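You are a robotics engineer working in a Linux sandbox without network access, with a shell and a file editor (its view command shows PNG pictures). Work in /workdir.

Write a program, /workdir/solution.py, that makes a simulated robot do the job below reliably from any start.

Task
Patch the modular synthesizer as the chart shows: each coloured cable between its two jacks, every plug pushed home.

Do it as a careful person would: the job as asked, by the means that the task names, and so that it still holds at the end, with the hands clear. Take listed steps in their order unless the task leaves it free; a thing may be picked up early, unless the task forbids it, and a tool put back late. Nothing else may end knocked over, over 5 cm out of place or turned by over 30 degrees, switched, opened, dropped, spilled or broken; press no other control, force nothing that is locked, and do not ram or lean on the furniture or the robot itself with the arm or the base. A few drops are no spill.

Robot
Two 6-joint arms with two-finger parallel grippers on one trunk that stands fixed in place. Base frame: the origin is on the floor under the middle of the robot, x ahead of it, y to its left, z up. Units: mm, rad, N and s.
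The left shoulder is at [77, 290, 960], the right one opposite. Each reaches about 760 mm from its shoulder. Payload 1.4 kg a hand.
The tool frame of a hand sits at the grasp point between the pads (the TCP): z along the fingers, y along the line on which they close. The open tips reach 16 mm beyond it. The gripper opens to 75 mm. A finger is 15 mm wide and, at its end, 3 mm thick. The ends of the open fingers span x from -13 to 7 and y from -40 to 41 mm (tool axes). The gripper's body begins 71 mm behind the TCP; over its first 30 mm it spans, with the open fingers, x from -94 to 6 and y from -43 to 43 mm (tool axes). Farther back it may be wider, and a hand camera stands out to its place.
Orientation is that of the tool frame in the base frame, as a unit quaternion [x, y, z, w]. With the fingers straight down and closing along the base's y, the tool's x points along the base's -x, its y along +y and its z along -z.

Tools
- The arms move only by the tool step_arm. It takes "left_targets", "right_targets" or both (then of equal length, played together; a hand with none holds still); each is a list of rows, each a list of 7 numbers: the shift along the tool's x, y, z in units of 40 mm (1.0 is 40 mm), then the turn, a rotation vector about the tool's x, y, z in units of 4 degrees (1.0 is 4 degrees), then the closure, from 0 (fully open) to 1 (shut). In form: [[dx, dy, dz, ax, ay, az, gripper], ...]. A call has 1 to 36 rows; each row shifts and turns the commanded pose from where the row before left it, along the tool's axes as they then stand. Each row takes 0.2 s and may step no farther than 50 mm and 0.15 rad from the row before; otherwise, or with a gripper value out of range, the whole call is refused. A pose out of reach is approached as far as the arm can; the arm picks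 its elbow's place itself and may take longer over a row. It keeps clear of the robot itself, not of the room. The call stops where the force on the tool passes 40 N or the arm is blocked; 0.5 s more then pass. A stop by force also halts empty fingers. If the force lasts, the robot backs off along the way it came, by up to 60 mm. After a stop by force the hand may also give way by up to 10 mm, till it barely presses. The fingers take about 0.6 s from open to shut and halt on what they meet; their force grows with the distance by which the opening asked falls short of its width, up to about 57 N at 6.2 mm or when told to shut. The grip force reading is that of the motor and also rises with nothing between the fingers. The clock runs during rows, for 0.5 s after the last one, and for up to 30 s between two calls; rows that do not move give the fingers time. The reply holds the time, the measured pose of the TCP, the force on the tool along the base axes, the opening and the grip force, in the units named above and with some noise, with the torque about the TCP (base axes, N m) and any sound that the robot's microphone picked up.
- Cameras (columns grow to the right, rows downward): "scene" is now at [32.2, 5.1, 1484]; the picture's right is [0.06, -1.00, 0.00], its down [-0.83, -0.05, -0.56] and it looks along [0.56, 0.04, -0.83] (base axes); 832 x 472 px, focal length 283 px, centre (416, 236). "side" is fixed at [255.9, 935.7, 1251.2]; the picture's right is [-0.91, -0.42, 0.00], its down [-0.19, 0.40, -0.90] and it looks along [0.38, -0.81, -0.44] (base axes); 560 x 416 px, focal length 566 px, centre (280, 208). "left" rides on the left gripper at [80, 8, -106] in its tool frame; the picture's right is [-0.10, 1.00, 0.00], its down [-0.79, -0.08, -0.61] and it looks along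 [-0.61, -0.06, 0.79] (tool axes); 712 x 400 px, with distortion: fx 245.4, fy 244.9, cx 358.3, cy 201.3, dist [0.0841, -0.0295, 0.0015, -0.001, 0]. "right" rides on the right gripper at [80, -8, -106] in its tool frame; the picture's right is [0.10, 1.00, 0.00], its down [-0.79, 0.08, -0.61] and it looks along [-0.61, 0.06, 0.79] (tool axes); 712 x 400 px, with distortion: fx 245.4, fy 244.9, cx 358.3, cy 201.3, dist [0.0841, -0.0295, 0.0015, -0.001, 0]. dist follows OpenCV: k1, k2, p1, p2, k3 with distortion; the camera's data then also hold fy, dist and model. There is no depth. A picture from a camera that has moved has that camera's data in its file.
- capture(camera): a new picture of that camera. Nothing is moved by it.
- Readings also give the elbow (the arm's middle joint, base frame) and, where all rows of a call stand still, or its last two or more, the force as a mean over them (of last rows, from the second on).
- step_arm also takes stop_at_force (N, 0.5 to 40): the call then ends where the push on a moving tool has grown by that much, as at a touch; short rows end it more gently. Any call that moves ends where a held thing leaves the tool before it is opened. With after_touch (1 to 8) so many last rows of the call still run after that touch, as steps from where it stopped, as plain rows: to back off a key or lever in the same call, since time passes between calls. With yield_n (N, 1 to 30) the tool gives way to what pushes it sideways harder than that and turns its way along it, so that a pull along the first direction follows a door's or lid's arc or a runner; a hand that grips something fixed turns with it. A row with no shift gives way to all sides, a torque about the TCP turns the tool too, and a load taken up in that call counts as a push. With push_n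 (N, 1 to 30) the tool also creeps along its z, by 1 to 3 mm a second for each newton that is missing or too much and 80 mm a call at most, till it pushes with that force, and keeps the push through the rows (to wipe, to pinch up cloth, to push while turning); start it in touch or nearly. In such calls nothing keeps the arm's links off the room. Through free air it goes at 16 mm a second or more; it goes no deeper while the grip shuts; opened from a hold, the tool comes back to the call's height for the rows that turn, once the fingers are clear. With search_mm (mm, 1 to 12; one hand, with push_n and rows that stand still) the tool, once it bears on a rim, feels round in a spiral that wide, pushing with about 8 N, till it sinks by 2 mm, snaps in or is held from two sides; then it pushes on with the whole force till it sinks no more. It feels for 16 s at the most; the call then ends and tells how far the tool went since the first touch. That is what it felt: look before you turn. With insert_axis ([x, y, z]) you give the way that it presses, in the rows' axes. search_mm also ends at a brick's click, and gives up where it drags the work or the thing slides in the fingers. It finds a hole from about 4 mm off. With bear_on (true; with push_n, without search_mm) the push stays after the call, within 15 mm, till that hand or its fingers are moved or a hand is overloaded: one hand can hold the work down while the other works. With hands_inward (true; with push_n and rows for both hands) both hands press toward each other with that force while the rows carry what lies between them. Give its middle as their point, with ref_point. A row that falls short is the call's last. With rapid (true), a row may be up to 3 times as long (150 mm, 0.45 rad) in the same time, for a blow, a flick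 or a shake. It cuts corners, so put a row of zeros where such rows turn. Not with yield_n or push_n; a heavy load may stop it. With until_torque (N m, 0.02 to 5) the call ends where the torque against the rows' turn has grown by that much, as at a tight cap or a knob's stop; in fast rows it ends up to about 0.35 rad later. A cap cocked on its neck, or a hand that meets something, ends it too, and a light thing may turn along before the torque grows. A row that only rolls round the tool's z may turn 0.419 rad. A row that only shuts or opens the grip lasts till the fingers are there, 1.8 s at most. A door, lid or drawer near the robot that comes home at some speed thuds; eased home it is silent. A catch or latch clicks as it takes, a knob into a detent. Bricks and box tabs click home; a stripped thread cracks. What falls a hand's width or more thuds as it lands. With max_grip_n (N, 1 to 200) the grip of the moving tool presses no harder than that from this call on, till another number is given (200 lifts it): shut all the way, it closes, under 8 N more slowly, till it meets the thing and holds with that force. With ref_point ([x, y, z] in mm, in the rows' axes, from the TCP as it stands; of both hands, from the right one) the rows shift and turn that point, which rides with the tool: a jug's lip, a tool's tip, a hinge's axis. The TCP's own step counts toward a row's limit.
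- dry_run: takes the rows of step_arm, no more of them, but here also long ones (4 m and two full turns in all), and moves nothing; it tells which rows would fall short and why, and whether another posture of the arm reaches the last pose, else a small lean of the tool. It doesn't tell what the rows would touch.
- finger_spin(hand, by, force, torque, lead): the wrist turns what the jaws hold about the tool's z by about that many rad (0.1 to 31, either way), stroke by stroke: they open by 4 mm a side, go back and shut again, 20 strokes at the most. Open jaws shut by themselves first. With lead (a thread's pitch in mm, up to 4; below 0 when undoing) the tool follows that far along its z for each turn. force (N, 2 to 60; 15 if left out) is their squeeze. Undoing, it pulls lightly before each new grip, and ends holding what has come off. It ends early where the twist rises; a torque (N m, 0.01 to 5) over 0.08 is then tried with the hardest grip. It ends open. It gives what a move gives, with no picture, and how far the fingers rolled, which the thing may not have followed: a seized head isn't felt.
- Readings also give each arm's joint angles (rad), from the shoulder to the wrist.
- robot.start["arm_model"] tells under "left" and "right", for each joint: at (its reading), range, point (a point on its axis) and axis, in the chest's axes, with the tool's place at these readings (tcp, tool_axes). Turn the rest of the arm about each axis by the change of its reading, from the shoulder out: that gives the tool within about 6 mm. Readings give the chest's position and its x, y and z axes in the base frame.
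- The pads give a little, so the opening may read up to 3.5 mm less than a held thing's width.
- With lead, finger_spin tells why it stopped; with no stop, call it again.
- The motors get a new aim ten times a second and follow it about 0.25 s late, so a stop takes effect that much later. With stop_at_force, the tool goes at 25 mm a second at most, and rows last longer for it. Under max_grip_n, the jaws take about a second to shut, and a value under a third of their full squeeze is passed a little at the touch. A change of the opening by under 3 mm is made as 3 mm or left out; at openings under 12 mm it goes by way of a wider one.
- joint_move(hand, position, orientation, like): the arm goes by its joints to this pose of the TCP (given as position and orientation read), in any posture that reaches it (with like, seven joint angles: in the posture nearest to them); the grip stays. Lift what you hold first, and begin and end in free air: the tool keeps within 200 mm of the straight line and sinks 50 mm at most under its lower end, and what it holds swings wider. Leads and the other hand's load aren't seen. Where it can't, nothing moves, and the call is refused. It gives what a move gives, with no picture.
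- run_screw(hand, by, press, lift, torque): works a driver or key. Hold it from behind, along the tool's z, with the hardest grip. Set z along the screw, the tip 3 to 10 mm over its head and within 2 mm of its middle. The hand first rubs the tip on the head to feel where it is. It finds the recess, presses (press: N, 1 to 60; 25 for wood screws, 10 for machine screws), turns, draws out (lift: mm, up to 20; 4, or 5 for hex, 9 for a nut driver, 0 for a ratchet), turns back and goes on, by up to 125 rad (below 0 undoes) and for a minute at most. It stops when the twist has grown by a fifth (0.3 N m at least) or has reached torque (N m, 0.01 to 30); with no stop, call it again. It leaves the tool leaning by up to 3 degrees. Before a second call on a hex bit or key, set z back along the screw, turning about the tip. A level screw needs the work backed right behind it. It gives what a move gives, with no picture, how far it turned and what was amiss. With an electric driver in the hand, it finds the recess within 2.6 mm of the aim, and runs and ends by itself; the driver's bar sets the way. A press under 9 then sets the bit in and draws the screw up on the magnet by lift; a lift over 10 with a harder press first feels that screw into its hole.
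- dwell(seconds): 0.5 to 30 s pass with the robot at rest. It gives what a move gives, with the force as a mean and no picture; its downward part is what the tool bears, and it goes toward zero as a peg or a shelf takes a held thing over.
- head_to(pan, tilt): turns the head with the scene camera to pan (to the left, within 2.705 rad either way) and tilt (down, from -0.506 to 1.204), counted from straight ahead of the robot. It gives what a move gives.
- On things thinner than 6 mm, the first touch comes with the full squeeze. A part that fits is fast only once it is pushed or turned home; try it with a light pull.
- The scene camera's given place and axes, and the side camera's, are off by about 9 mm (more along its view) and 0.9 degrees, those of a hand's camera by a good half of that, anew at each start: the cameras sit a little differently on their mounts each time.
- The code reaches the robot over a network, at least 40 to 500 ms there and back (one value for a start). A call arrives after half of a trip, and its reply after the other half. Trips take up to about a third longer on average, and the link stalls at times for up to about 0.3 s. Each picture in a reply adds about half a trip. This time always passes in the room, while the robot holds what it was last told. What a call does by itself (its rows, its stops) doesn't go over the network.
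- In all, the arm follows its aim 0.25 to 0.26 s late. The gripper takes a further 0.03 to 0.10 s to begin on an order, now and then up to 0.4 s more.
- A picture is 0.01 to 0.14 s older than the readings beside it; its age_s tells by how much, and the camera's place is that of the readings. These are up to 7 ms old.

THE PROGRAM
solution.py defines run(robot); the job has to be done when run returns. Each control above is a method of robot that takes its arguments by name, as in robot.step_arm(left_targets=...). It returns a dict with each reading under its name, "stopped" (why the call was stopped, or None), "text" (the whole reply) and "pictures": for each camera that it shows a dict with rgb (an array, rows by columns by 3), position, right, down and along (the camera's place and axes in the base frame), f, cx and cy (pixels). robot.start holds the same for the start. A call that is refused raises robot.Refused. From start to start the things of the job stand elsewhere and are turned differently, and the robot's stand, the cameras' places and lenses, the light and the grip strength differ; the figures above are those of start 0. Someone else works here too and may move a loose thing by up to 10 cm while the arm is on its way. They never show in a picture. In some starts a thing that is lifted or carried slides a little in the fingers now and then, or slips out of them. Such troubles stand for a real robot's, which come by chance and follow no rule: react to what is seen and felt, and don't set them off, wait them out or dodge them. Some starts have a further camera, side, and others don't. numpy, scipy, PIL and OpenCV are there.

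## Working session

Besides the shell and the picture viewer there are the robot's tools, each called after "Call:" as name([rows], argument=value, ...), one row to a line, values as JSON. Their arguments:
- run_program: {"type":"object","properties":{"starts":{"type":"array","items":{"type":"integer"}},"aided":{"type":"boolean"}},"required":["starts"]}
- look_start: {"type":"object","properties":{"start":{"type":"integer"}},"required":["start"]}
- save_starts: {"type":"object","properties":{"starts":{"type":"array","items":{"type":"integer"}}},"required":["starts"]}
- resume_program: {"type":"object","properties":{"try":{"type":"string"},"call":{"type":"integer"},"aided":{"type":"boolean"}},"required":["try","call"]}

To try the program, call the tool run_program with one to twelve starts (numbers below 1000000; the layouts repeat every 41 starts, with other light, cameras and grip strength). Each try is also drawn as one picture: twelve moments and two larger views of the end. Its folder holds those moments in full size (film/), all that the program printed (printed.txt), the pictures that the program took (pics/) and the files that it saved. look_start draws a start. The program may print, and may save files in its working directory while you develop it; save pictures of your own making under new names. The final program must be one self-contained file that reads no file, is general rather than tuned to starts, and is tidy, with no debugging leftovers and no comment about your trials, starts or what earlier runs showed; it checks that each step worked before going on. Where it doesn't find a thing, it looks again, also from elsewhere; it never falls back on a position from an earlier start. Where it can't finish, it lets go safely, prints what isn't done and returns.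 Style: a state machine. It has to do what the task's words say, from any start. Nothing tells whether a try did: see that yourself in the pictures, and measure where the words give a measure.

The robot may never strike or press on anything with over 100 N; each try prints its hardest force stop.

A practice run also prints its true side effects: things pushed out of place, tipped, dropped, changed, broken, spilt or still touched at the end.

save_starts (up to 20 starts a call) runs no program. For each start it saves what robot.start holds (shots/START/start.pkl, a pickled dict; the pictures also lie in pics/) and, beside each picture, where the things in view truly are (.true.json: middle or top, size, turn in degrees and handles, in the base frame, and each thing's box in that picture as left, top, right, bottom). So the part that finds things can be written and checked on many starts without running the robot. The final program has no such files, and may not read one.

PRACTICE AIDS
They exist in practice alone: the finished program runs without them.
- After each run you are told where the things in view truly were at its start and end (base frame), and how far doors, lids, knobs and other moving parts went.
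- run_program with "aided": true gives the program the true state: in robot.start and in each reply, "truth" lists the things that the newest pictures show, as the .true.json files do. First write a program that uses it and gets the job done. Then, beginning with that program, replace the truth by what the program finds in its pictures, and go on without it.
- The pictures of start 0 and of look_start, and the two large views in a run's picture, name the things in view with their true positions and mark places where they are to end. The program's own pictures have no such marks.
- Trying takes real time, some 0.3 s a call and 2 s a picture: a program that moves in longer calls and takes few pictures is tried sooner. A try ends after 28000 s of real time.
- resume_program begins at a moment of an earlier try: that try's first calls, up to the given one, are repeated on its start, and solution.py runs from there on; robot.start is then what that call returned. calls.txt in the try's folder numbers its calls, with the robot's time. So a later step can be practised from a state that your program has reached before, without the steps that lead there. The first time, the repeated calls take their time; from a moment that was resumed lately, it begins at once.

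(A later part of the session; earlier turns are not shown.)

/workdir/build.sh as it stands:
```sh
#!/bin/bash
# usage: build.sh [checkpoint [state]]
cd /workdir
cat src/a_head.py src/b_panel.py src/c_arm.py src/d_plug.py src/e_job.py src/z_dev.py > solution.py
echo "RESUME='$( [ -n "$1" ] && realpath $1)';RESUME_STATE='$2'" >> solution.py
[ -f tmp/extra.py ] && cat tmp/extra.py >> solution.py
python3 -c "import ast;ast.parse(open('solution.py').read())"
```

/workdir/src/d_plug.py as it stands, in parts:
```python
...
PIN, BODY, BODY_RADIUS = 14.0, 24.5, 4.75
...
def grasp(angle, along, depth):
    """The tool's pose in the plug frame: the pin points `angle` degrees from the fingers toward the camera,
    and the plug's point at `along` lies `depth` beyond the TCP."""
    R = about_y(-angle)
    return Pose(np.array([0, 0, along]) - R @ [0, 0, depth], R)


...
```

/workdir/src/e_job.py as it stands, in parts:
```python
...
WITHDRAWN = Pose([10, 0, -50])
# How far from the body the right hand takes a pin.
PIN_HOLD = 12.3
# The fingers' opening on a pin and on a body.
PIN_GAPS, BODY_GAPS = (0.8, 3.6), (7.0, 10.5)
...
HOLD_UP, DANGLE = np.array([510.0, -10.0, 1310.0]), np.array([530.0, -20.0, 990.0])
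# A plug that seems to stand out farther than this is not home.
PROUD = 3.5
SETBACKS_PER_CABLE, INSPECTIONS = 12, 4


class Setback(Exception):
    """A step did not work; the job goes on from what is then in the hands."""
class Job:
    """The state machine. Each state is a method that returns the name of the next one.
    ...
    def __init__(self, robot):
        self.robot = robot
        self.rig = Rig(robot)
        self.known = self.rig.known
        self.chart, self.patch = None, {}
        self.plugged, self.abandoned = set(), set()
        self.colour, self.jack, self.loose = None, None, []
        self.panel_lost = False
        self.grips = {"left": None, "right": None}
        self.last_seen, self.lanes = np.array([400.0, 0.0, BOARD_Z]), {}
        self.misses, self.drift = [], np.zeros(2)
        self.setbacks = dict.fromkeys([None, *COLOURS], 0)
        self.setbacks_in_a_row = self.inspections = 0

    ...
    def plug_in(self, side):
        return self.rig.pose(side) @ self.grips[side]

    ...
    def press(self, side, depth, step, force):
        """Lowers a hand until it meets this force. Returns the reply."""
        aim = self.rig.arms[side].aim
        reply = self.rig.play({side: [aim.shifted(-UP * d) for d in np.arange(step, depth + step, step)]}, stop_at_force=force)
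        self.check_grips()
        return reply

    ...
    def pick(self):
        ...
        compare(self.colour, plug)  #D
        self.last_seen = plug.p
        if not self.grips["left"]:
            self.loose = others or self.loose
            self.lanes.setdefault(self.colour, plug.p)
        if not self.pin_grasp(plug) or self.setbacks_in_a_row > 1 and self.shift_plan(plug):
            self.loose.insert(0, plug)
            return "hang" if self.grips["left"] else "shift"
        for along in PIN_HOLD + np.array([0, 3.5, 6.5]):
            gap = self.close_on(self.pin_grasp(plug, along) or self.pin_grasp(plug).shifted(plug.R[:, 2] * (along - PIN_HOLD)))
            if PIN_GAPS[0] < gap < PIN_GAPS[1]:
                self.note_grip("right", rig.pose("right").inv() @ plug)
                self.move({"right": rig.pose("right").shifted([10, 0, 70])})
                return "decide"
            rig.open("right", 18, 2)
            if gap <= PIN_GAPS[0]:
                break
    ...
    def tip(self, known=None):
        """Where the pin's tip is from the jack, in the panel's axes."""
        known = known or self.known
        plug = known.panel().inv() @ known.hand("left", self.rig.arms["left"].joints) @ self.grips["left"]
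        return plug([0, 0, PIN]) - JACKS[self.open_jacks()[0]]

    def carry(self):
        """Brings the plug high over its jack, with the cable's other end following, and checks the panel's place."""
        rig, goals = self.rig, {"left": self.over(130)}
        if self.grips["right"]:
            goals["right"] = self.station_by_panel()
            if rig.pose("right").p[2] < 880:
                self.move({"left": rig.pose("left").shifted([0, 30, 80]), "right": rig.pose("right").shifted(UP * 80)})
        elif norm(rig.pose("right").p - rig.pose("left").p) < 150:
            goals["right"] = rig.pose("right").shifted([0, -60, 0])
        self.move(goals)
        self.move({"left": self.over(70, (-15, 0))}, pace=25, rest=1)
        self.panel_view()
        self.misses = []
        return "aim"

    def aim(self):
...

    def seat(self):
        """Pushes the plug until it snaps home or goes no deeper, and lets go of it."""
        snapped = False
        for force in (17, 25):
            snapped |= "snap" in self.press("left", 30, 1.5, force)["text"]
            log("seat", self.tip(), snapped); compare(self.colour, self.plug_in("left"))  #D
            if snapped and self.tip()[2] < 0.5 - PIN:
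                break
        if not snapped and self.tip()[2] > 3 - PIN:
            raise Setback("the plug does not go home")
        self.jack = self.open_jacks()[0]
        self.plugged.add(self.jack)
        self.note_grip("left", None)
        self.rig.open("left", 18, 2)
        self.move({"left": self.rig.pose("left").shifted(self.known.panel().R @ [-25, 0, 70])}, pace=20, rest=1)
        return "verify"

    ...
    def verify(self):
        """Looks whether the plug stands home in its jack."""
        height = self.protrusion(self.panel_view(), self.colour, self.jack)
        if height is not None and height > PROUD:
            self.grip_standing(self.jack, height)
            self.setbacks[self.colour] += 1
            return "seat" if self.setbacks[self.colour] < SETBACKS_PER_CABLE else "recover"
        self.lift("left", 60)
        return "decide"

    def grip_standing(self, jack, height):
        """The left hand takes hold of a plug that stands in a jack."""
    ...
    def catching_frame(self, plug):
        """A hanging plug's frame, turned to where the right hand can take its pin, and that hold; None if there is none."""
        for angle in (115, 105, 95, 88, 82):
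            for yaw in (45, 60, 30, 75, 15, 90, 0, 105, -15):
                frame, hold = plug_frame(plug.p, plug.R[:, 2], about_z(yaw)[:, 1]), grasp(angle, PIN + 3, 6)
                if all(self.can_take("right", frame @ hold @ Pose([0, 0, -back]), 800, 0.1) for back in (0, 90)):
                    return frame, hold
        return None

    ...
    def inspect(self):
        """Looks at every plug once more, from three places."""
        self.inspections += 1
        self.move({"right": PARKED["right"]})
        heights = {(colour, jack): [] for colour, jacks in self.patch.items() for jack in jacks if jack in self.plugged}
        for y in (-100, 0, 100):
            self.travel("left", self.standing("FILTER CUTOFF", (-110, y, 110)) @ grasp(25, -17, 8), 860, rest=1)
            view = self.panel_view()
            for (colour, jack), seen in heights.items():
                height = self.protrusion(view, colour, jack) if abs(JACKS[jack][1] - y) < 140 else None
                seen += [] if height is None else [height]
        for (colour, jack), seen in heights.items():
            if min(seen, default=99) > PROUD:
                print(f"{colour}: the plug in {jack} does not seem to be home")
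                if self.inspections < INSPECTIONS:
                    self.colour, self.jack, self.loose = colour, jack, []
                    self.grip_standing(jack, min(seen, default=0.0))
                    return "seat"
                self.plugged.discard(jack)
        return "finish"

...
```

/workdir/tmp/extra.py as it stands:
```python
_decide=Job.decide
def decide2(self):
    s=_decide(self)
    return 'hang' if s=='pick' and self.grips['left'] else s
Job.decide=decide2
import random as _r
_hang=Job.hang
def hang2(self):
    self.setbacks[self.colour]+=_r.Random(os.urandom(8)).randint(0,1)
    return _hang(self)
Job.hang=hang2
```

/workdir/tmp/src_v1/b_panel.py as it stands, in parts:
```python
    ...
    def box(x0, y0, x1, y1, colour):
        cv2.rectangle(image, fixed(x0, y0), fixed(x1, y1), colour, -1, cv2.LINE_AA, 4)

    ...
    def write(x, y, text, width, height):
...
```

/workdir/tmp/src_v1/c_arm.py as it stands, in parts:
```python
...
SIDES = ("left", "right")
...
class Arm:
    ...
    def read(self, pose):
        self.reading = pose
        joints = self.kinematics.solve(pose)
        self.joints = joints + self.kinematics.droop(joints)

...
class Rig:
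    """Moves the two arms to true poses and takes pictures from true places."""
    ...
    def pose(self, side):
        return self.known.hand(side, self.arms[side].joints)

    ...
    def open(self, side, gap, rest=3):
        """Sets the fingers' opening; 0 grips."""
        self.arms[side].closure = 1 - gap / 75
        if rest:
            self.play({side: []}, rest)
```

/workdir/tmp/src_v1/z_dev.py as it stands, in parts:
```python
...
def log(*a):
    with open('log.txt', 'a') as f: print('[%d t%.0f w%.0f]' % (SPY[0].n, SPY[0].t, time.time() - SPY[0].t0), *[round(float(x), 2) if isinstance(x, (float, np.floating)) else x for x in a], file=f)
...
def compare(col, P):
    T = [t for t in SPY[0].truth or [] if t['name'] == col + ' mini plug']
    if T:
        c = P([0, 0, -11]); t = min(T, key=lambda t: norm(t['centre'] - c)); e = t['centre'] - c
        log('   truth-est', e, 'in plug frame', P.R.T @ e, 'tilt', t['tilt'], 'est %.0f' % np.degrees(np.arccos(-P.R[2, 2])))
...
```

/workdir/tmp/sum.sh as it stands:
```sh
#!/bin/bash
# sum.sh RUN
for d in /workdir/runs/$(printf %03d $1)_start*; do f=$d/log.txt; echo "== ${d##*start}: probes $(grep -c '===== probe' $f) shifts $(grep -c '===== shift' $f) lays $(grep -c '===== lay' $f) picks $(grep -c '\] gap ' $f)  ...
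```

Call:
run_program(starts=[2071,220,5026,3097])

```text
start 2071: the program ran to its end; ended at 883 s after 568 calls; force stops 0; side effects: none; picture: runs/031_start2071/film.png
truly, at the start (base frame, mm): yellow synth cable middle [551.0, 29.0, 751.0]; yellow mini plug middle [440.0, 49.0, 754.0], turned -91.0 degrees; yellow mini plug middle [439.0, 13.0, 754.0], turned -91.0 degrees; red synth cable middle [549.0, -41.0, 751.0]; red mini plug middle [439.0, -21.0, 754.0], turned -91.0 degrees; red mini plug middle [438.0, -57.0, 754.0], turned -91.0 degrees; blue synth cable middle [547.0, -181.0, 751.0]; blue mini plug middle [437.0, -161.0, 754.0], turned -91.0 degrees; blue mini plug middle [436.0, -197.0, 754.0], turned -91.0 degrees; green synth cable middle [552.0, 99.0, 751.0]; green mini plug middle [441.0, 119.0, 754.0], turned -91.0 degrees; green mini plug middle [440.0, 83.0, 754.0], turned -91.0 degrees; purple synth cable middle [548.0, -111.0, 751.0]; purple mini plug middle [438.0, -91.0, 754.0], turned -91.0 degrees; purple mini plug middle [437.0, -127.0, 754.0], turned -91.0 degrees; modular gain knob middle [477.0, 201.0, 796.0], turned to 218.0 degrees (shut 0.0, open 270.0)
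truly, at the end (base frame, mm): yellow synth cable middle [504.0, 477.0, 821.0]; yellow mini plug middle [438.0, 429.0, 799.0], turned -5.0 degrees; yellow mini plug middle [452.0, 494.0, 799.0], turned -52.0 degrees; red synth cable middle [493.0, 380.0, 818.0]; red mini plug middle [424.0, 365.0, 799.0], turned -6.0 degrees; red mini plug middle [431.0, 397.0, 799.0], turned -55.0 degrees; blue synth cable middle [390.0, 274.0, 805.0]; blue mini plug middle [396.0, 236.0, 799.0], turned -9.0 degrees; blue mini plug middle [417.0, 332.0, 799.0], turned 77.0 degrees; green synth cable middle [486.0, 379.0, 815.0]; green mini plug middle [410.0, 300.0, 799.0], turned -23.0 degrees; green mini plug middle [490.0, 469.0, 799.0], turned 97.0 degrees; purple synth cable middle [426.0, 195.0, 809.0]; purple mini plug middle [434.0, 211.0, 799.0], turned -13.0 degrees; purple mini plug middle [403.0, 268.0, 799.0], turned -51.0 degrees; modular synthesizer middle [470.0, 338.0, 765.0], turned -102.0 degrees
truly, parts that move: modular gain knob turns from 0 (shut) to 270 (open) degrees: 218 at the start, 218 to 218 on the way, 218 at the end; modular cutoff knob turns from 0 (shut) to 270 (open) degrees: 144 at the start, 144 to 144 on the way, 144 at the end; modular decay knob turns from 0 (shut) to 270 (open) degrees: 181 at the start, 181 to 181 on the way, 181 at the end; modular tune knob turns from 0 (shut) to 270 (open) degrees: 107 at the start, 107 to 107 on the way, 107 at the end; modular tempo knob turns from 0 (shut) to 270 (open) degrees: 70 at the start, 70 to 70 on the way, 70 at the end
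The patch is complete.

start 220: the program ran to its end; ended at 882 s after 548 calls; force stops 0; side effects: none; picture: runs/031_start220/film.png
truly, at the start (base frame, mm): yellow synth cable middle [622.0, -37.0, 751.0]; yellow mini plug middle [511.0, -21.0, 754.0], turned -89.0 degrees; yellow mini plug middle [511.0, -57.0, 754.0], turned -89.0 degrees; red synth cable middle [623.0, -107.0, 751.0]; red mini plug middle [512.0, -91.0, 754.0], turned -89.0 degrees; red mini plug middle [512.0, -127.0, 754.0], turned -89.0 degrees; blue synth cable middle [625.0, -247.0, 751.0]; blue mini plug middle [514.0, -231.0, 754.0], turned -89.0 degrees; blue mini plug middle [515.0, -267.0, 754.0], turned -89.0 degrees; green synth cable middle [621.0, 33.0, 751.0]; green mini plug middle [510.0, 49.0, 754.0], turned -89.0 degrees; green mini plug middle [510.0, 13.0, 754.0], turned -89.0 degrees; purple synth cable middle [624.0, -177.0, 751.0]; purple mini plug middle [513.0, -161.0, 754.0], turned -89.0 degrees; purple mini plug middle [514.0, -197.0, 754.0], turned -89.0 degrees; modular gain knob middle [531.0, 163.0, 796.0], turned to 218.0 degrees (shut 0.0, open 270.0)
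truly, at the end (base frame, mm): yellow synth cable middle [534.0, 443.0, 809.0]; yellow mini plug middle [483.0, 389.0, 799.0], turned -9.0 degrees; yellow mini plug middle [494.0, 454.0, 799.0], turned 96.0 degrees; red synth cable middle [540.0, 347.0, 819.0]; red mini plug middle [472.0, 324.0, 799.0], turned -3.0 degrees; red mini plug middle [477.0, 356.0, 799.0], turned 68.0 degrees; blue synth cable middle [516.0, 241.0, 820.0]; blue mini plug middle [449.0, 194.0, 799.0], turned -18.0 degrees; blue mini plug middle [466.0, 291.0, 799.0], turned -58.0 degrees; green synth cable middle [532.0, 340.0, 814.0]; green mini plug middle [460.0, 259.0, 799.0], turned -42.0 degrees; green mini plug middle [533.0, 431.0, 799.0], turned 114.0 degrees; purple synth cable middle [482.0, 154.0, 809.0]; purple mini plug middle [488.0, 170.0, 799.0], turned -16.0 degrees; purple mini plug middle [455.0, 226.0, 799.0], turned -55.0 degrees; modular tempo knob middle [576.0, 423.0, 796.0], turned to 70.2 degrees (shut 0.0, open 270.0)
truly, parts that move: modular gain knob turns from 0 (shut) to 270 (open) degrees: 218 at the start, 218 to 218 on the way, 218 at the end; modular cutoff knob turns from 0 (shut) to 270 (open) degrees: 144 at the start, 144 to 144 on the way, 144 at the end; modular decay knob turns from 0 (shut) to 270 (open) degrees: 181 at the start, 181 to 181 on the way, 181 at the end; modular tune knob turns from 0 (shut) to 270 (open) degrees: 107 at the start, 107 to 107 on the way, 107 at the end; modular tempo knob turns from 0 (shut) to 270 (open) degrees: 70 at the start, 70 to 70.2 on the way, 70.2 at the end
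The patch is complete.

start 5026: the program ran to its end; ended at 1029 s after 562 calls; force stops 0; side effects: none; picture: runs/031_start5026/film.png
truly, at the start (base frame, mm): yellow synth cable middle [579.0, 59.0, 751.0]; yellow mini plug middle [468.0, 75.0, 754.0], turned -89.0 degrees; yellow mini plug middle [469.0, 39.0, 754.0], turned -89.0 degrees; red synth cable middle [581.0, -11.0, 751.0]; red mini plug middle [469.0, 5.0, 754.0], turned -89.0 degrees; red mini plug middle [470.0, -31.0, 754.0], turned -89.0 degrees; blue synth cable middle [583.0, -151.0, 751.0]; blue mini plug middle [472.0, -135.0, 754.0], turned -89.0 degrees; blue mini plug middle [473.0, -171.0, 754.0], turned -89.0 degrees; green synth cable middle [578.0, 129.0, 751.0]; green mini plug middle [467.0, 145.0, 754.0], turned -89.0 degrees; green mini plug middle [467.0, 109.0, 754.0], turned -89.0 degrees; purple synth cable middle [582.0, -81.0, 751.0]; purple mini plug middle [471.0, -65.0, 754.0], turned -89.0 degrees; purple mini plug middle [471.0, -101.0, 754.0], turned -89.0 degrees; modular gain knob middle [624.0, 268.0, 796.0], turned to 218.0 degrees (shut 0.0, open 270.0)
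truly, at the end (base frame, mm): yellow synth cable middle [507.0, 500.0, 804.0]; yellow mini plug middle [528.0, 478.0, 799.0], turned 6.0 degrees; yellow mini plug middle [525.0, 544.0, 799.0], turned 83.0 degrees; red synth cable middle [591.0, 432.0, 818.0]; red mini plug middle [530.0, 445.0, 799.0], turned -169.0 degrees; red mini plug middle [531.0, 412.0, 799.0], turned -5.0 degrees; blue synth cable middle [550.0, 298.0, 831.0]; blue mini plug middle [537.0, 280.0, 799.0], turned -23.0 degrees; blue mini plug middle [532.0, 379.0, 799.0], turned -21.0 degrees; green synth cable middle [592.0, 443.0, 819.0]; green mini plug middle [534.0, 346.0, 799.0], turned -1.0 degrees; green mini plug middle [568.0, 529.0, 799.0], turned -34.0 degrees; purple synth cable middle [572.0, 249.0, 808.0]; purple mini plug middle [580.0, 266.0, 799.0], turned 1.0 degrees; purple mini plug middle [536.0, 313.0, 799.0], turned -41.0 degrees; modular synthesizer middle [582.0, 398.0, 765.0], turned -87.0 degrees
truly, parts that move: modular gain knob turns from 0 (shut) to 270 (open) degrees: 218 at the start, 218 to 218 on the way, 218 at the end; modular decay knob turns from 0 (shut) to 270 (open) degrees: 181 at the start, 181 to 181 on the way, 181 at the end; modular tempo knob turns from 0 (shut) to 270 (open) degrees: 70 at the start, 70 to 70 on the way, 70 at the end; modular tune knob turns from 0 (shut) to 270 (open) degrees: 107 at the start, 107 to 107 on the way, 107 at the end; modular cutoff knob turns from 0 (shut) to 270 (open) degrees: 144 at the start, 144 to 144 on the way, 144 at the end
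red, pick: the fingers did not get the pin
The patch is complete.

start 3097: the program ran to its end; ended at 889 s after 536 calls; force stops 0; side effects: none; picture: runs/031_start3097/film.png
truly, at the start (base frame, mm): yellow synth cable middle [516.0, 24.0, 751.0]; yellow mini plug middle [409.0, 59.0, 754.0], turned -99.0 degrees; yellow mini plug middle [404.0, 24.0, 754.0], turned -99.0 degrees; red synth cable middle [505.0, -45.0, 751.0]; red mini plug middle [399.0, -10.0, 754.0], turned -99.0 degrees; red mini plug middle [393.0, -45.0, 754.0], turned -99.0 degrees; blue synth cable middle [484.0, -183.0, 751.0]; blue mini plug middle [377.0, -148.0, 754.0], turned -99.0 degrees; blue mini plug middle [371.0, -184.0, 754.0], turned -99.0 degrees; green synth cable middle [527.0, 93.0, 751.0]; green mini plug middle [420.0, 128.0, 754.0], turned -99.0 degrees; green mini plug middle [415.0, 93.0, 754.0], turned -99.0 degrees; purple synth cable middle [494.0, -114.0, 751.0]; purple mini plug middle [388.0, -79.0, 754.0], turned -99.0 degrees; purple mini plug middle [382.0, -115.0, 754.0], turned -99.0 degrees; modular gain knob middle [510.0, 218.0, 796.0], turned to 218.0 degrees (shut 0.0, open 270.0)
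truly, at the end (base frame, mm): yellow synth cable middle [519.0, 497.0, 818.0]; yellow mini plug middle [457.0, 443.0, 799.0], turned -9.0 degrees; yellow mini plug middle [467.0, 508.0, 799.0], turned 72.0 degrees; red synth cable middle [516.0, 392.0, 820.0]; red mini plug middle [447.0, 378.0, 799.0], turned -15.0 degrees; red mini plug middle [452.0, 411.0, 801.0], turned 78.0 degrees; blue synth cable middle [419.0, 284.0, 805.0]; blue mini plug middle [427.0, 247.0, 799.0], turned -11.0 degrees; blue mini plug middle [442.0, 345.0, 799.0], turned 83.0 degrees; green synth cable middle [514.0, 397.0, 818.0]; green mini plug middle [437.0, 313.0, 799.0], turned -16.0 degrees; green mini plug middle [506.0, 486.0, 799.0], turned -52.0 degrees; purple synth cable middle [462.0, 208.0, 809.0]; purple mini plug middle [466.0, 225.0, 799.0], turned -8.0 degrees; purple mini plug middle [432.0, 280.0, 799.0], turned -55.0 degrees; modular synthesizer middle [494.0, 354.0, 765.0], turned -99.0 degrees
truly, parts that move: modular gain knob turns from 0 (shut) to 270 (open) degrees: 218 at the start, 218 to 218 on the way, 218 at the end; modular cutoff knob turns from 0 (shut) to 270 (open) degrees: 144 at the start, 144 to 144 on the way, 144 at the end; modular decay knob turns from 0 (shut) to 270 (open) degrees: 181 at the start, 181 to 181 on the way, 181 at the end; modular tempo knob turns from 0 (shut) to 270 (open) degrees: 70 at the start, 70 to 70.1 on the way, 70.1 at the end; modular tune knob turns from 0 (shut) to 270 (open) degrees: 107 at the start, 107 to 107 on the way, 107 at the end
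The patch is complete.
```

```bash
cd /workdir && grep -h caught runs/031_*/log.txt | awk '{printf "%s ", $NF}'; echo; bash tmp/sum.sh 31 | cut -c1-200; grep -n "===== seat red" runs/031_start3097/log.txt; awk '/===== carry red/{c++} c==2' runs/031_start3097/log.txt | sed -E 's/ w[0-9]+\]/]/; s/ +/ /g' | cut -c1-170 | head -32; grep standing runs/031_start3097/log.txt | grep RAMP
```

```text
2.2 7.4 2.2 7.7 2.2 8.2 2.2 8.2 2.2 2.4 2.4 2.0 2.4 2.4 2.2 2.0 2.0 2.2 2.1 2.1 2.1 2.1 8.4 2.1 6.9 2.1 
== 2071: probes 15 shifts 0 lays 0 picks 7 min take 0.77 aim 1.0 marks 10 nosnap 0 maxstand 2.67 panel 0.91 chart 0.81 
== 220: probes 13 shifts 0 lays 0 picks 7 min take 0.82 aim 1.0 marks 8 nosnap 2 maxstand 1.92 panel 0.91 chart 0.82 
== 3097: probes 14 shifts 0 lays 0 picks 5 min take 0.94 aim 1.0 marks 10 nosnap 2 maxstand 2.23 panel 0.89 chart 0.74 
== 5026: probes 11 shifts 0 lays 0 picks 7 min take 0.76 aim 0.77 marks 10 nosnap 0 maxstand 3.26 panel 0.9 chart 0.83 
[239 t458 w360] SETBACK pick the fingers did not get the pin
172:[287 t494 w437] ===== seat red
195:[315 t536 w486] ===== seat red
[301 t517] ===== carry red
[304 t521] landmarks 20
[304 t521] ===== aim red
[307 t525] landmarks 20
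[307 t525] aim 1.0 [ 0. 0.27 -0.62]
[308 t527] ===== touch red
[310 t529] found 18 moved [-0.2 0.2 -0.33]
[310 t529] TOUCH [-2.09 0.47 1.84] [-2.04 6.4 0. ]
[310 t529] ===== probe red
[315 t536] aimed [ 0. -1.] at [ 0.72 -1.01 3.98] pressed [ 0.33 -0.25 -5.93]
[315 t536] ===== seat red
[316 t539] seat [ 0. -0.55 -8.14] False
[317 t542] seat [ -0.06 -0.83 -13.03] False
[319 t546] ===== verify red
[320 t546] landmarks 20
[320 t546] standing OSCILLATOR RAMP 1.0 1.87
[321 t548] ===== decide red
[321 t548] ===== find purple
[323 t552] lying [378.18 -76.34 754. ] 170.53 1.0 True
[323 t552] lying [ 372.47 -112.16 754. ] 170.49 1.0 True
[323 t552] ===== pick purple
[325 t555] lying [378.93 -75.45 754. ] 170.47 1.0 True
[325 t555] lying [ 373.18 -111.36 754.01] 170.75 1.0 True
[331 t564] gap 2.0 [-1.29 0.67 -1.51]
[332 t565] ===== decide purple
[332 t565] ===== present purple
[332 t565] station [437.82 -31.36 849.24] [ 0.22 0.84 -0.5 ]
[333 t570] ===== take purple
[336 t572] take 0.96 [ 0.98 -3.55 2.59] [ 0.82 0.86 -0. ]
[342 t580] gaps 8.5 2.0
[344 t582] ===== decide purple
[344 t582] ===== hang purple
[320 t546 w499]    standing OSCILLATOR RAMP 1.0 1.87
[528 t877 w843]    standing OSCILLATOR RAMP 1.0 2.02
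[530 t880 w847]    standing OSCILLATOR RAMP 1.0 2.23
```

```bash
cd /workdir && python3 - <<'EOF'
import re,glob,numpy as np
rows=[];st=[]
for f in sorted(glob.glob('runs/02[4-8]_*/log.txt')+glob.glob('runs/03*/log.txt')):
    L=open(f).read().split('\n'); cur=None
    for l in L:
        if '===== seat' in l: cur=dict(f=f[5:-8],c=l.split()[0][1:],col=l.split()[-1],p=[],st=None); rows.append(cur)
        elif cur and '] seat [' in l: cur['p'].append((float(re.findall(r'\[([^\]]*)\]',l)[1].split()[2]),l.endswith('True')))
        elif cur and ' standing ' in l and cur['st'] is None: cur['st']=(l.split()[-3],float(l.split()[-2]),float(l.split()[-1]))
        if ' standing ' in l and float(l.split()[-2])>0.55: st.append((cur is not None and cur['st'] is not None and cur.setdefault('n',0)==0,float(l.split()[-1]))); cur['n']=1
print(len(rows),'first-push snaps',sum(r['p'][0][1] for r in rows if r['p']),'second',sum(len(r['p'])>1 and not r['p'][0][1] and r['p'][1][1] for r in rows))
for r in rows:
    if r['p'] and not r['p'][-1][1]: print(r['f'],r['c'],r['col'],r['p'],r['st'])
v=np.array([r['st'][2] for r in rows if r['p'] and r['p'][-1][1] and r['st'] and r['st'][1]>0.55]); print('verify heights of snapped',np.percentile(v,[0,1,5,25,50,75,95,99,100]).round(2))
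for r in rows:
    if r['p'] and r['p'][-1][1] and r['st'] and r['st'][2]>1.2: print('high',r['f'],r['c'],r['col'],r['p'],r['st'])
v=np.array([h for a,h in st if not a]);print('inspect',np.percentile(v,[0,1,5,25,50,75,95,99,100]).round(2))
print(np.percentile([r['p'][-1][0] for r in rows if r['p'] and r['p'][-1][1]],[0,1,5,25,50,75,95,99,100]))
EOF
```

```text
360 first-push snaps 343 second 11
024_start37 459 red [(-11.95, False), (-12.58, False)] ('RAMP', 0.99, 2.47)
024_start37 648 red [(-12.01, False), (-12.43, False)] ('RAMP', 0.99, 2.71)
024_start37 658 red [(-12.39, False), (-12.78, False)] ('RAMP', 0.99, 2.76)
024_start37 668 red [(-12.17, False), (-12.76, False)] ('RAMP', 0.99, 2.81)
024_start37 681 red [(-13.1, False), (-13.91, False)] ('RAMP', 0.98, 2.65)
031_start3097 315 red [(-8.14, False), (-13.03, False)] ('RAMP', 1.0, 1.87)
verify heights of snapped [-0.65 -0.56 -0.39 -0.15  0.05  0.23  0.58  0.87  0.95]
inspect [-0.6  -0.33 -0.08  0.34  0.67  1.04  1.64  2.66  4.15]
[-16.31   -15.427  -14.877  -14.41   -14.19   -13.98   -13.703  -13.4971
 -12.22  ]
```

```bash
cd /workdir && ls runs/024_start37/p_4[56]*.png runs/024_start37/p_6[4-9]*.png runs/031_start3097/p_3[012]*.png runs/031_start3097/p_5[23]*.png| sed 's/.*start//' | tr '\n' ' '; python3 - <<'EOF'
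import cv2,numpy as np,glob
def crop(d,c,box=(230,60,490,260),k=2.4):
    f=glob.glob(f'runs/{d}/p_{c:03d}_*.png')[0]; im=cv2.imread(f)[box[1]:box[3],box[0]:box[2]][::-1,::-1]; im=cv2.resize(im,None,fx=k,fy=k,interpolation=cv2.INTER_CUBIC); cv2.putText(im,f'{d[9:]}:{c}',(4,16),0,0.6,(0,255,255),1); return im
def near(d,c): return min((int(f.split('p_')[1].split('_')[0]) for f in glob.glob(f'runs/{d}/p_*_left.png')),key=lambda x:abs(x-c))
a='031_start3097';b='024_start37'
ims=[crop(a,307),crop(a,310),crop(a,320),crop(b,near(b,452)),crop(b,near(b,464)),crop(b,near(b,686))]
cv2.imwrite('tmp/a.png',np.vstack([np.hstack(ims[i:i+3]) for i in (0,3)]))
EOF
```

```text
37/p_451_left.png 37/p_464_left.png 37/p_467_right.png 37/p_469_right.png 37/p_641_left.png 37/p_643_left.png 37/p_645_left.png 37/p_653_left.png 37/p_655_left.png 37/p_663_left.png 37/p_665_left.png 37/p_673_left.png 37/p_675_left.png 37/p_686_left.png 37/p_688_left.png 37/p_695_left.png 37/p_699_left.png 3097/p_304_left.png 3097/p_307_left.png 3097/p_310_left.png 3097/p_320_left.png 3097/p_323_right.png 3097/p_325_right.png 3097/p_522_left.png 3097/p_526_left.png 3097/p_528_left.png 3097/p_530_left.png 3097/p_533_side.png 3097/p_534_scene.png 
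```

View /workdir/tmp/a.png

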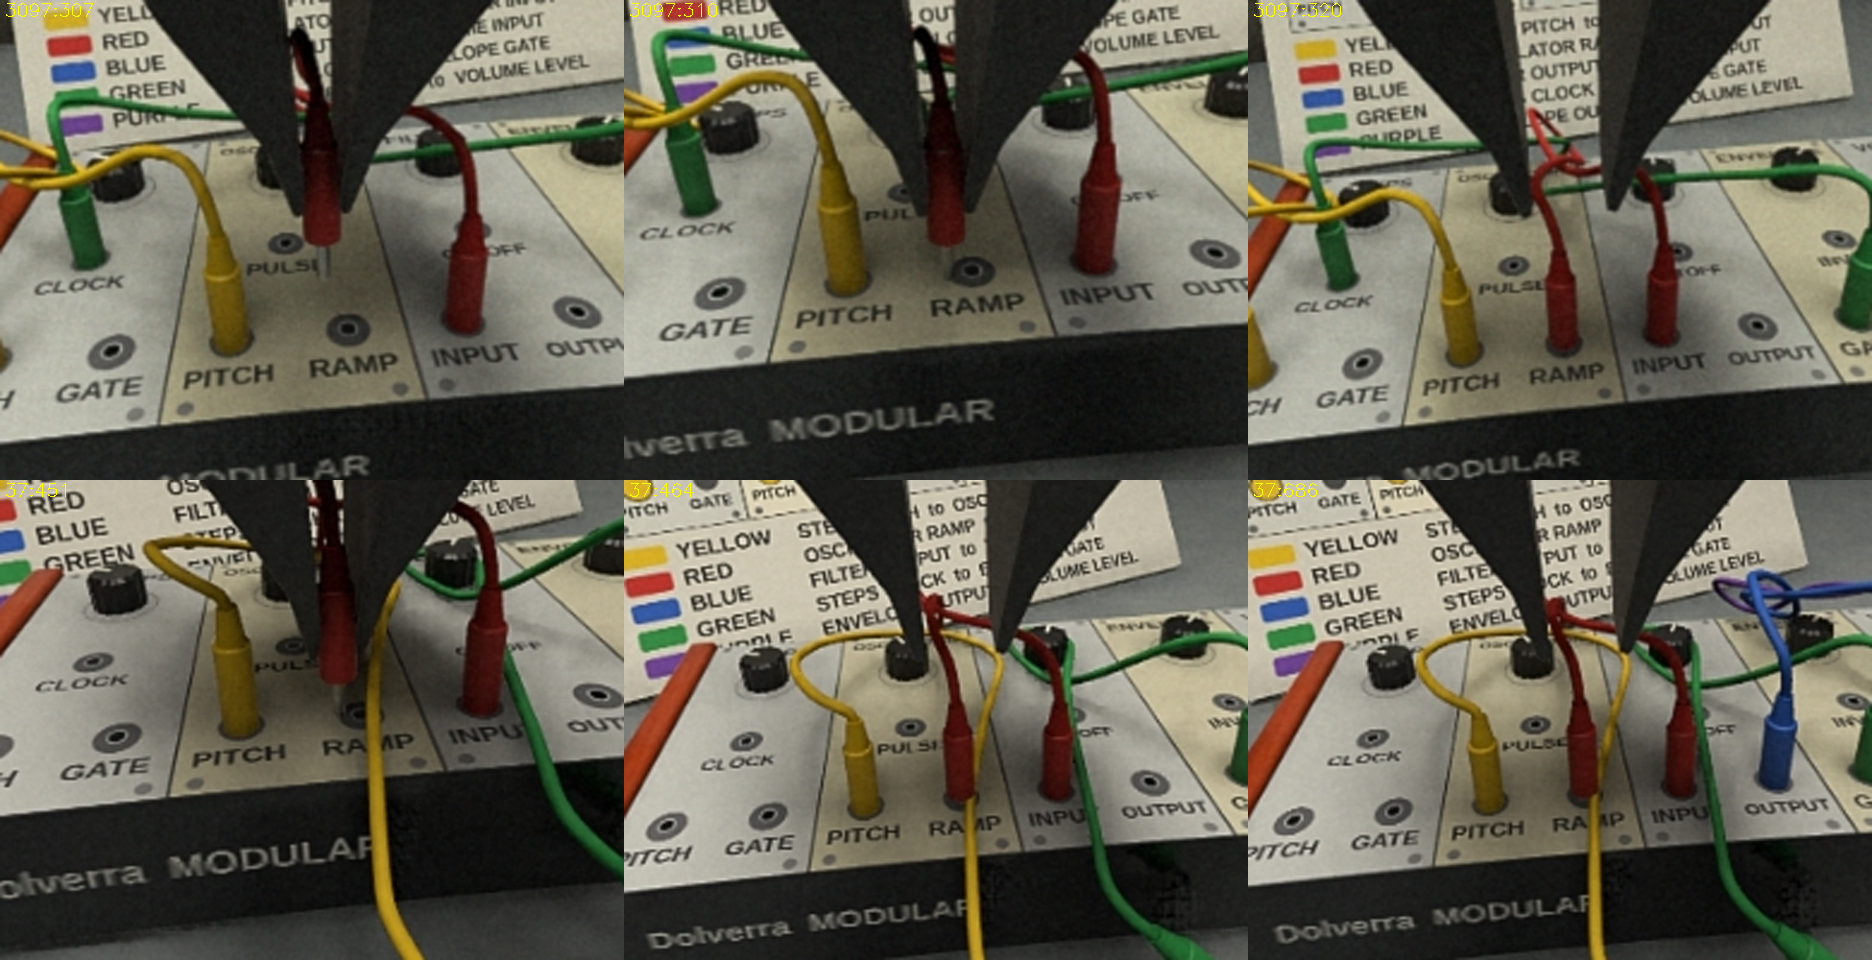

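```bash
cd /workdir && python3 - <<'EOF'
import re,glob,numpy as np,collections
mins=[];none=0
for f in sorted(glob.glob('runs/02[5-6]_*/log.txt')+glob.glob('runs/03[01]*/log.txt')):
    t=open(f).read()
    if '===== inspect' not in t: continue
    d=collections.defaultdict(list)
    for l in t.split('===== inspect')[1].split('=====')[0].split('\n'):
        if ' standing ' in l:
            w=l.split(); d[w[-4]+w[-3]]+= [float(w[-1])] if float(w[-2])>0.55 else []
    for k,v in d.items():
        if not v: none+=1; print('unseen',f,k)
        else:
            mins.append(min(v))
            if min(v)>1.3: print(f[5:-8],k,v)
print(len(mins),np.percentile(mins,[0,5,50,95,99,100]).round(2))
EOF
```

```text
025_start2 OSCILLATORPITCH [1.42, 1.63]
025_start37 OSCILLATORPITCH [1.55, 1.57]
026_start1359 OSCILLATORRAMP [1.44, 1.38]
026_start303 STEPSCLOCK [1.64, 1.65]
026_start303 OSCILLATORPITCH [1.57, 1.4]
026_start4150 OSCILLATORRAMP [1.33, 1.45]
026_start82018 OSCILLATORPITCH [1.6, 1.73]
026_start82018 OSCILLATORRAMP [1.94, 1.51]
026_start865 OSCILLATORRAMP [1.33, 1.53]
030_start220 OSCILLATORPITCH [2.3, 2.61]
030_start220 OSCILLATORRAMP [1.32, 1.35]
030_start5026 OSCILLATORPITCH [2.02, 2.49]
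031_start220 VOLUMELEVEL [1.38, 1.75]
031_start3097 VOLUMELEVEL [1.45]
031_start3097 OSCILLATORRAMP [2.02, 2.23]
031_start5026 VOLUMELEVEL [3.18]
031_start5026 OSCILLATORPITCH [1.88, 3.26]
258 [-0.6  -0.19  0.52  1.38  2.02  3.18]
```

```bash
cd /workdir && for r in 025 026 028 030 031; do echo $r $(grep -h "\] gap " runs/${r}_*/log.txt | awk '{g=$5; if (g<0.8) a++; else if (g<3.6) b++; else c++} END{print "empty",a+0,"pin",b+0,"body",c+0}'); done; grep -B3 -A1 -E "\] gap (0\.[0-7]|[4-9]\.)" runs/031_*/log.txt | grep -E "lying|gap" | sed -E 's/runs\///; s/\/log.txt//; s/ t[0-9]+ w[0-9]+//; s/ +/ /g' | cut -c1-110
```

```text
025 empty 0 pin 80 body 19
026 empty 0 pin 110 body 15
028 empty 30 pin 104 body 55
030 empty 8 pin 35 body 23
031 empty 1 pin 20 body 5
031_start2071-[145] lying [433.18 52.53 754. ] 179.0 0.94 True
031_start2071-[145] lying [432.57 16.31 754. ] 178.69 0.91 True
031_start2071-[145] lying [540.08 16.38 754. ] 1.09 0.43 True
031_start2071:[152] gap 8.5 [-2.67 1.81 -3.03]
031_start2071-[161] gap 2.0 [-4.65 1.76 -3.03]
031_start2071-[251] lying [431.2 -18.47 754. ] 179.18 0.99 True
031_start2071-[251] lying [430.48 -54.65 754. ] 179.07 0.96 True
031_start2071-[251] lying [490.29 -59.94 753.99] -7.57 0.47 True
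031_start2071:[258] gap 8.5 [-3.91 1.72 -2.21]
031_start2071-[266] gap 2.0 [-1.25 0. -3.31]
031_start220-[133] lying [503.11 -61.09 754. ] -179.48 0.9 True
031_start220-[133] lying [503.23 -24.66 754.02] -179.63 0.88 True
031_start220-[133] lying [580.95 -64.97 754. ] -4.16 0.44 True
031_start220:[139] gap 8.4 [-1.88 -0.68 -1.64]
031_start220-[145] gap 2.0 [-1.33 0.71 -2.59]
031_start220-[343] lying [ 505.74 -165.14 754. ] -179.6 0.98 True
031_start220-[343] lying [ 506.23 -201.78 754. ] -179.38 0.97 True
031_start220:[351] gap 8.4 [-1.77 -2.09 -2.05]
031_start220-[359] gap 2.0 [-2.05 -0.4 -2.19]
031_start5026-[230] lying [461.35 1.87 754. ] -179.2 0.98 True
031_start5026-[230] lying [462.06 -34.18 754.01] -178.65 0.95 True
031_start5026:[238] gap 0.0 [-5.52 1.58 -4.7 ]
031_start5026-[343] lying [ 460.21 -104.92 754.01] -178.79 1.0 True
031_start5026-[343] lying [461.57 -68.98 754.01] -179.23 1.0 True
031_start5026:[349] gap 8.4 [-2.65 -1. -1.14]
031_start5026-[358] gap 1.9 [-2.9 0.76 -1.73]
```

```bash
cd /workdir && python3 - <<'EOF'
p='src/e_job.py'; s=open(p).read()
def rep(a,b,n=1):
    global s
    assert s.count(a)>=1,a
    assert n!=1 or s.count(a)==1,a
    s=s.replace(a,b)
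rep('''# How far from the body the right hand takes a pin.
PIN_HOLD = 12.3
''','''# How far from the body the right hand takes a lying plug's pin, and a hanging one's.
PIN_HOLD, HANGING_PIN_HOLD = 13.8, 17.5
''')
rep('grasp(angle, PIN + 3, 6)','grasp(angle, HANGING_PIN_HOLD, 6)')
rep('PIN_HOLD + np.array([0, 3.5, 6.5])','PIN_HOLD + np.array([0, 3, 6])')
rep('''# A plug that seems to stand out farther than this is not home.
PROUD = 3.5
SETBACKS_PER_CABLE, INSPECTIONS = 12, 4
''','''# A plug is not home if it seems to stand out farther than this: when it was not heard to snap, when it was, and from afar.
PROUD_UNHEARD, PROUD, PROUD_FROM_AFAR = 0.6, 1.3, 3.5
SETBACKS_PER_CABLE, REGRIPS, INSPECTIONS = 12, 3, 4
''')
rep('''        self.misses, self.drift = [], np.zeros(2)
''','''        self.misses, self.drift = [], np.zeros(2)
        self.snapped, self.regrips = False, 0
''')
rep('''        self.misses = []
        return "aim"
''','''        self.misses, self.snapped, self.regrips = [], False, 0
        return "aim"
''')
a=s.index('    def seat(self):'); b=s.index('            raise Setback("the plug does not go home")')
s=s[:a]+'''    def seat(self):
        """Pushes the plug harder and harder until it snaps home, and once more; then lets go of it."""
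        for force in (17, 24, 30):
            last = self.snapped
            self.snapped |= "snap" in self.press("left", 30, 1.5, force)["text"]
            log("seat", self.tip(), self.rig.arms["left"].force, self.snapped); compare(self.colour, self.plug_in("left"))  #D
            if last and force > 17:
                break
        if not self.snapped and self.tip()[2] > 4 - PIN:
'''+s[b:]
rep('''        if height is not None and height > PROUD:
            self.grip_standing(self.jack, height)
            self.setbacks[self.colour] += 1
            return "seat" if self.setbacks[self.colour] < SETBACKS_PER_CABLE else "recover"
''','''        doubtful = not self.snapped if height is None else height > (PROUD if self.snapped else PROUD_UNHEARD)
        if doubtful and self.regrips < REGRIPS:
            self.regrips += 1
            self.grip_standing(self.jack, height or 0.0)
            return "seat"
''')
rep('''            if min(seen, default=99) > PROUD:''','''            if min(seen, default=99) > PROUD_FROM_AFAR:''')
rep('''                    self.colour, self.jack, self.loose = colour, jack, []
''','''                    self.colour, self.loose, self.snapped, self.regrips = colour, [], False, 0
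''')
open(p,'w').write(s)
EOF
cat > tmp/chaos.py <<'EOF'
import random as _r
JOB=[None]; STATE=[None]; FAULTS=[0]; RND=_r.Random(os.urandom(8)); MAXF=3
P_DROP=dict(pick=0.04,present=0.06,take=0.025,carry=0.05,aim=0.02,probe=0.004,verify=0.03,hang=0.03,catch=0.005)
_ck=checkpoint
def checkpoint(job,state):
    JOB[0]=job; STATE[0]=state; _ck(job,state)
    if FAULTS[0]>=MAXF: return
    if state=='probe' and RND.random()<0.015:
        job.setbacks_in_a_row=3; log('FAULT bad hold'); FAULTS[0]+=1; job.probe=lambda: (job.__dict__.pop('probe'), (_ for _ in ()).throw(Setback('fake')))
    if state=='take' and RND.random()<0.02:
        job.setbacks_in_a_row=3; log('FAULT bad R hold'); FAULTS[0]+=1; job.take=lambda: (job.__dict__.pop('take'), (_ for _ in ()).throw(Setback('fake')))
    if state=='seat' and RND.random()<0.03:
        log('FAULT weak push'); FAULTS[0]+=1
        def weak():
            job.__dict__.pop('seat'); job.press=lambda side,depth,step,force: Job.press(job,side,max(1.5,min(depth,job.tip()[2]+11)),step,9)
            try: return job.seat()
            finally: job.__dict__.pop('press')
        job.seat=weak
_play2=Rig.play
def play2(self,paths,rest=0,**kw):
    job=JOB[0]; held=[s for s in SIDES if job and job.grips[s]]; n=len(next(iter(paths.values())))
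    if held and n>=2 and FAULTS[0]<MAXF and RND.random()<P_DROP.get(STATE[0],0):
        k=RND.randint(1,n); side=RND.choice(held); FAULTS[0]+=1
        _play2(self,{s:p[:k] for s,p in paths.items()},0,**kw); log('FAULT drop',side,STATE[0],k,n,self.pose(side).p)
        r=self.robot.step_arm(**{side+'_targets':[[0]*6+[0.65]]*4}); r=_play2(self,{side:[]},4); r['stopped']='fake'; return r
    return _play2(self,paths,rest,**kw)
Rig.play=play2
EOF
cp tmp/chaos.py tmp/extra.py; ./build.sh
```

```text
(no output)
```

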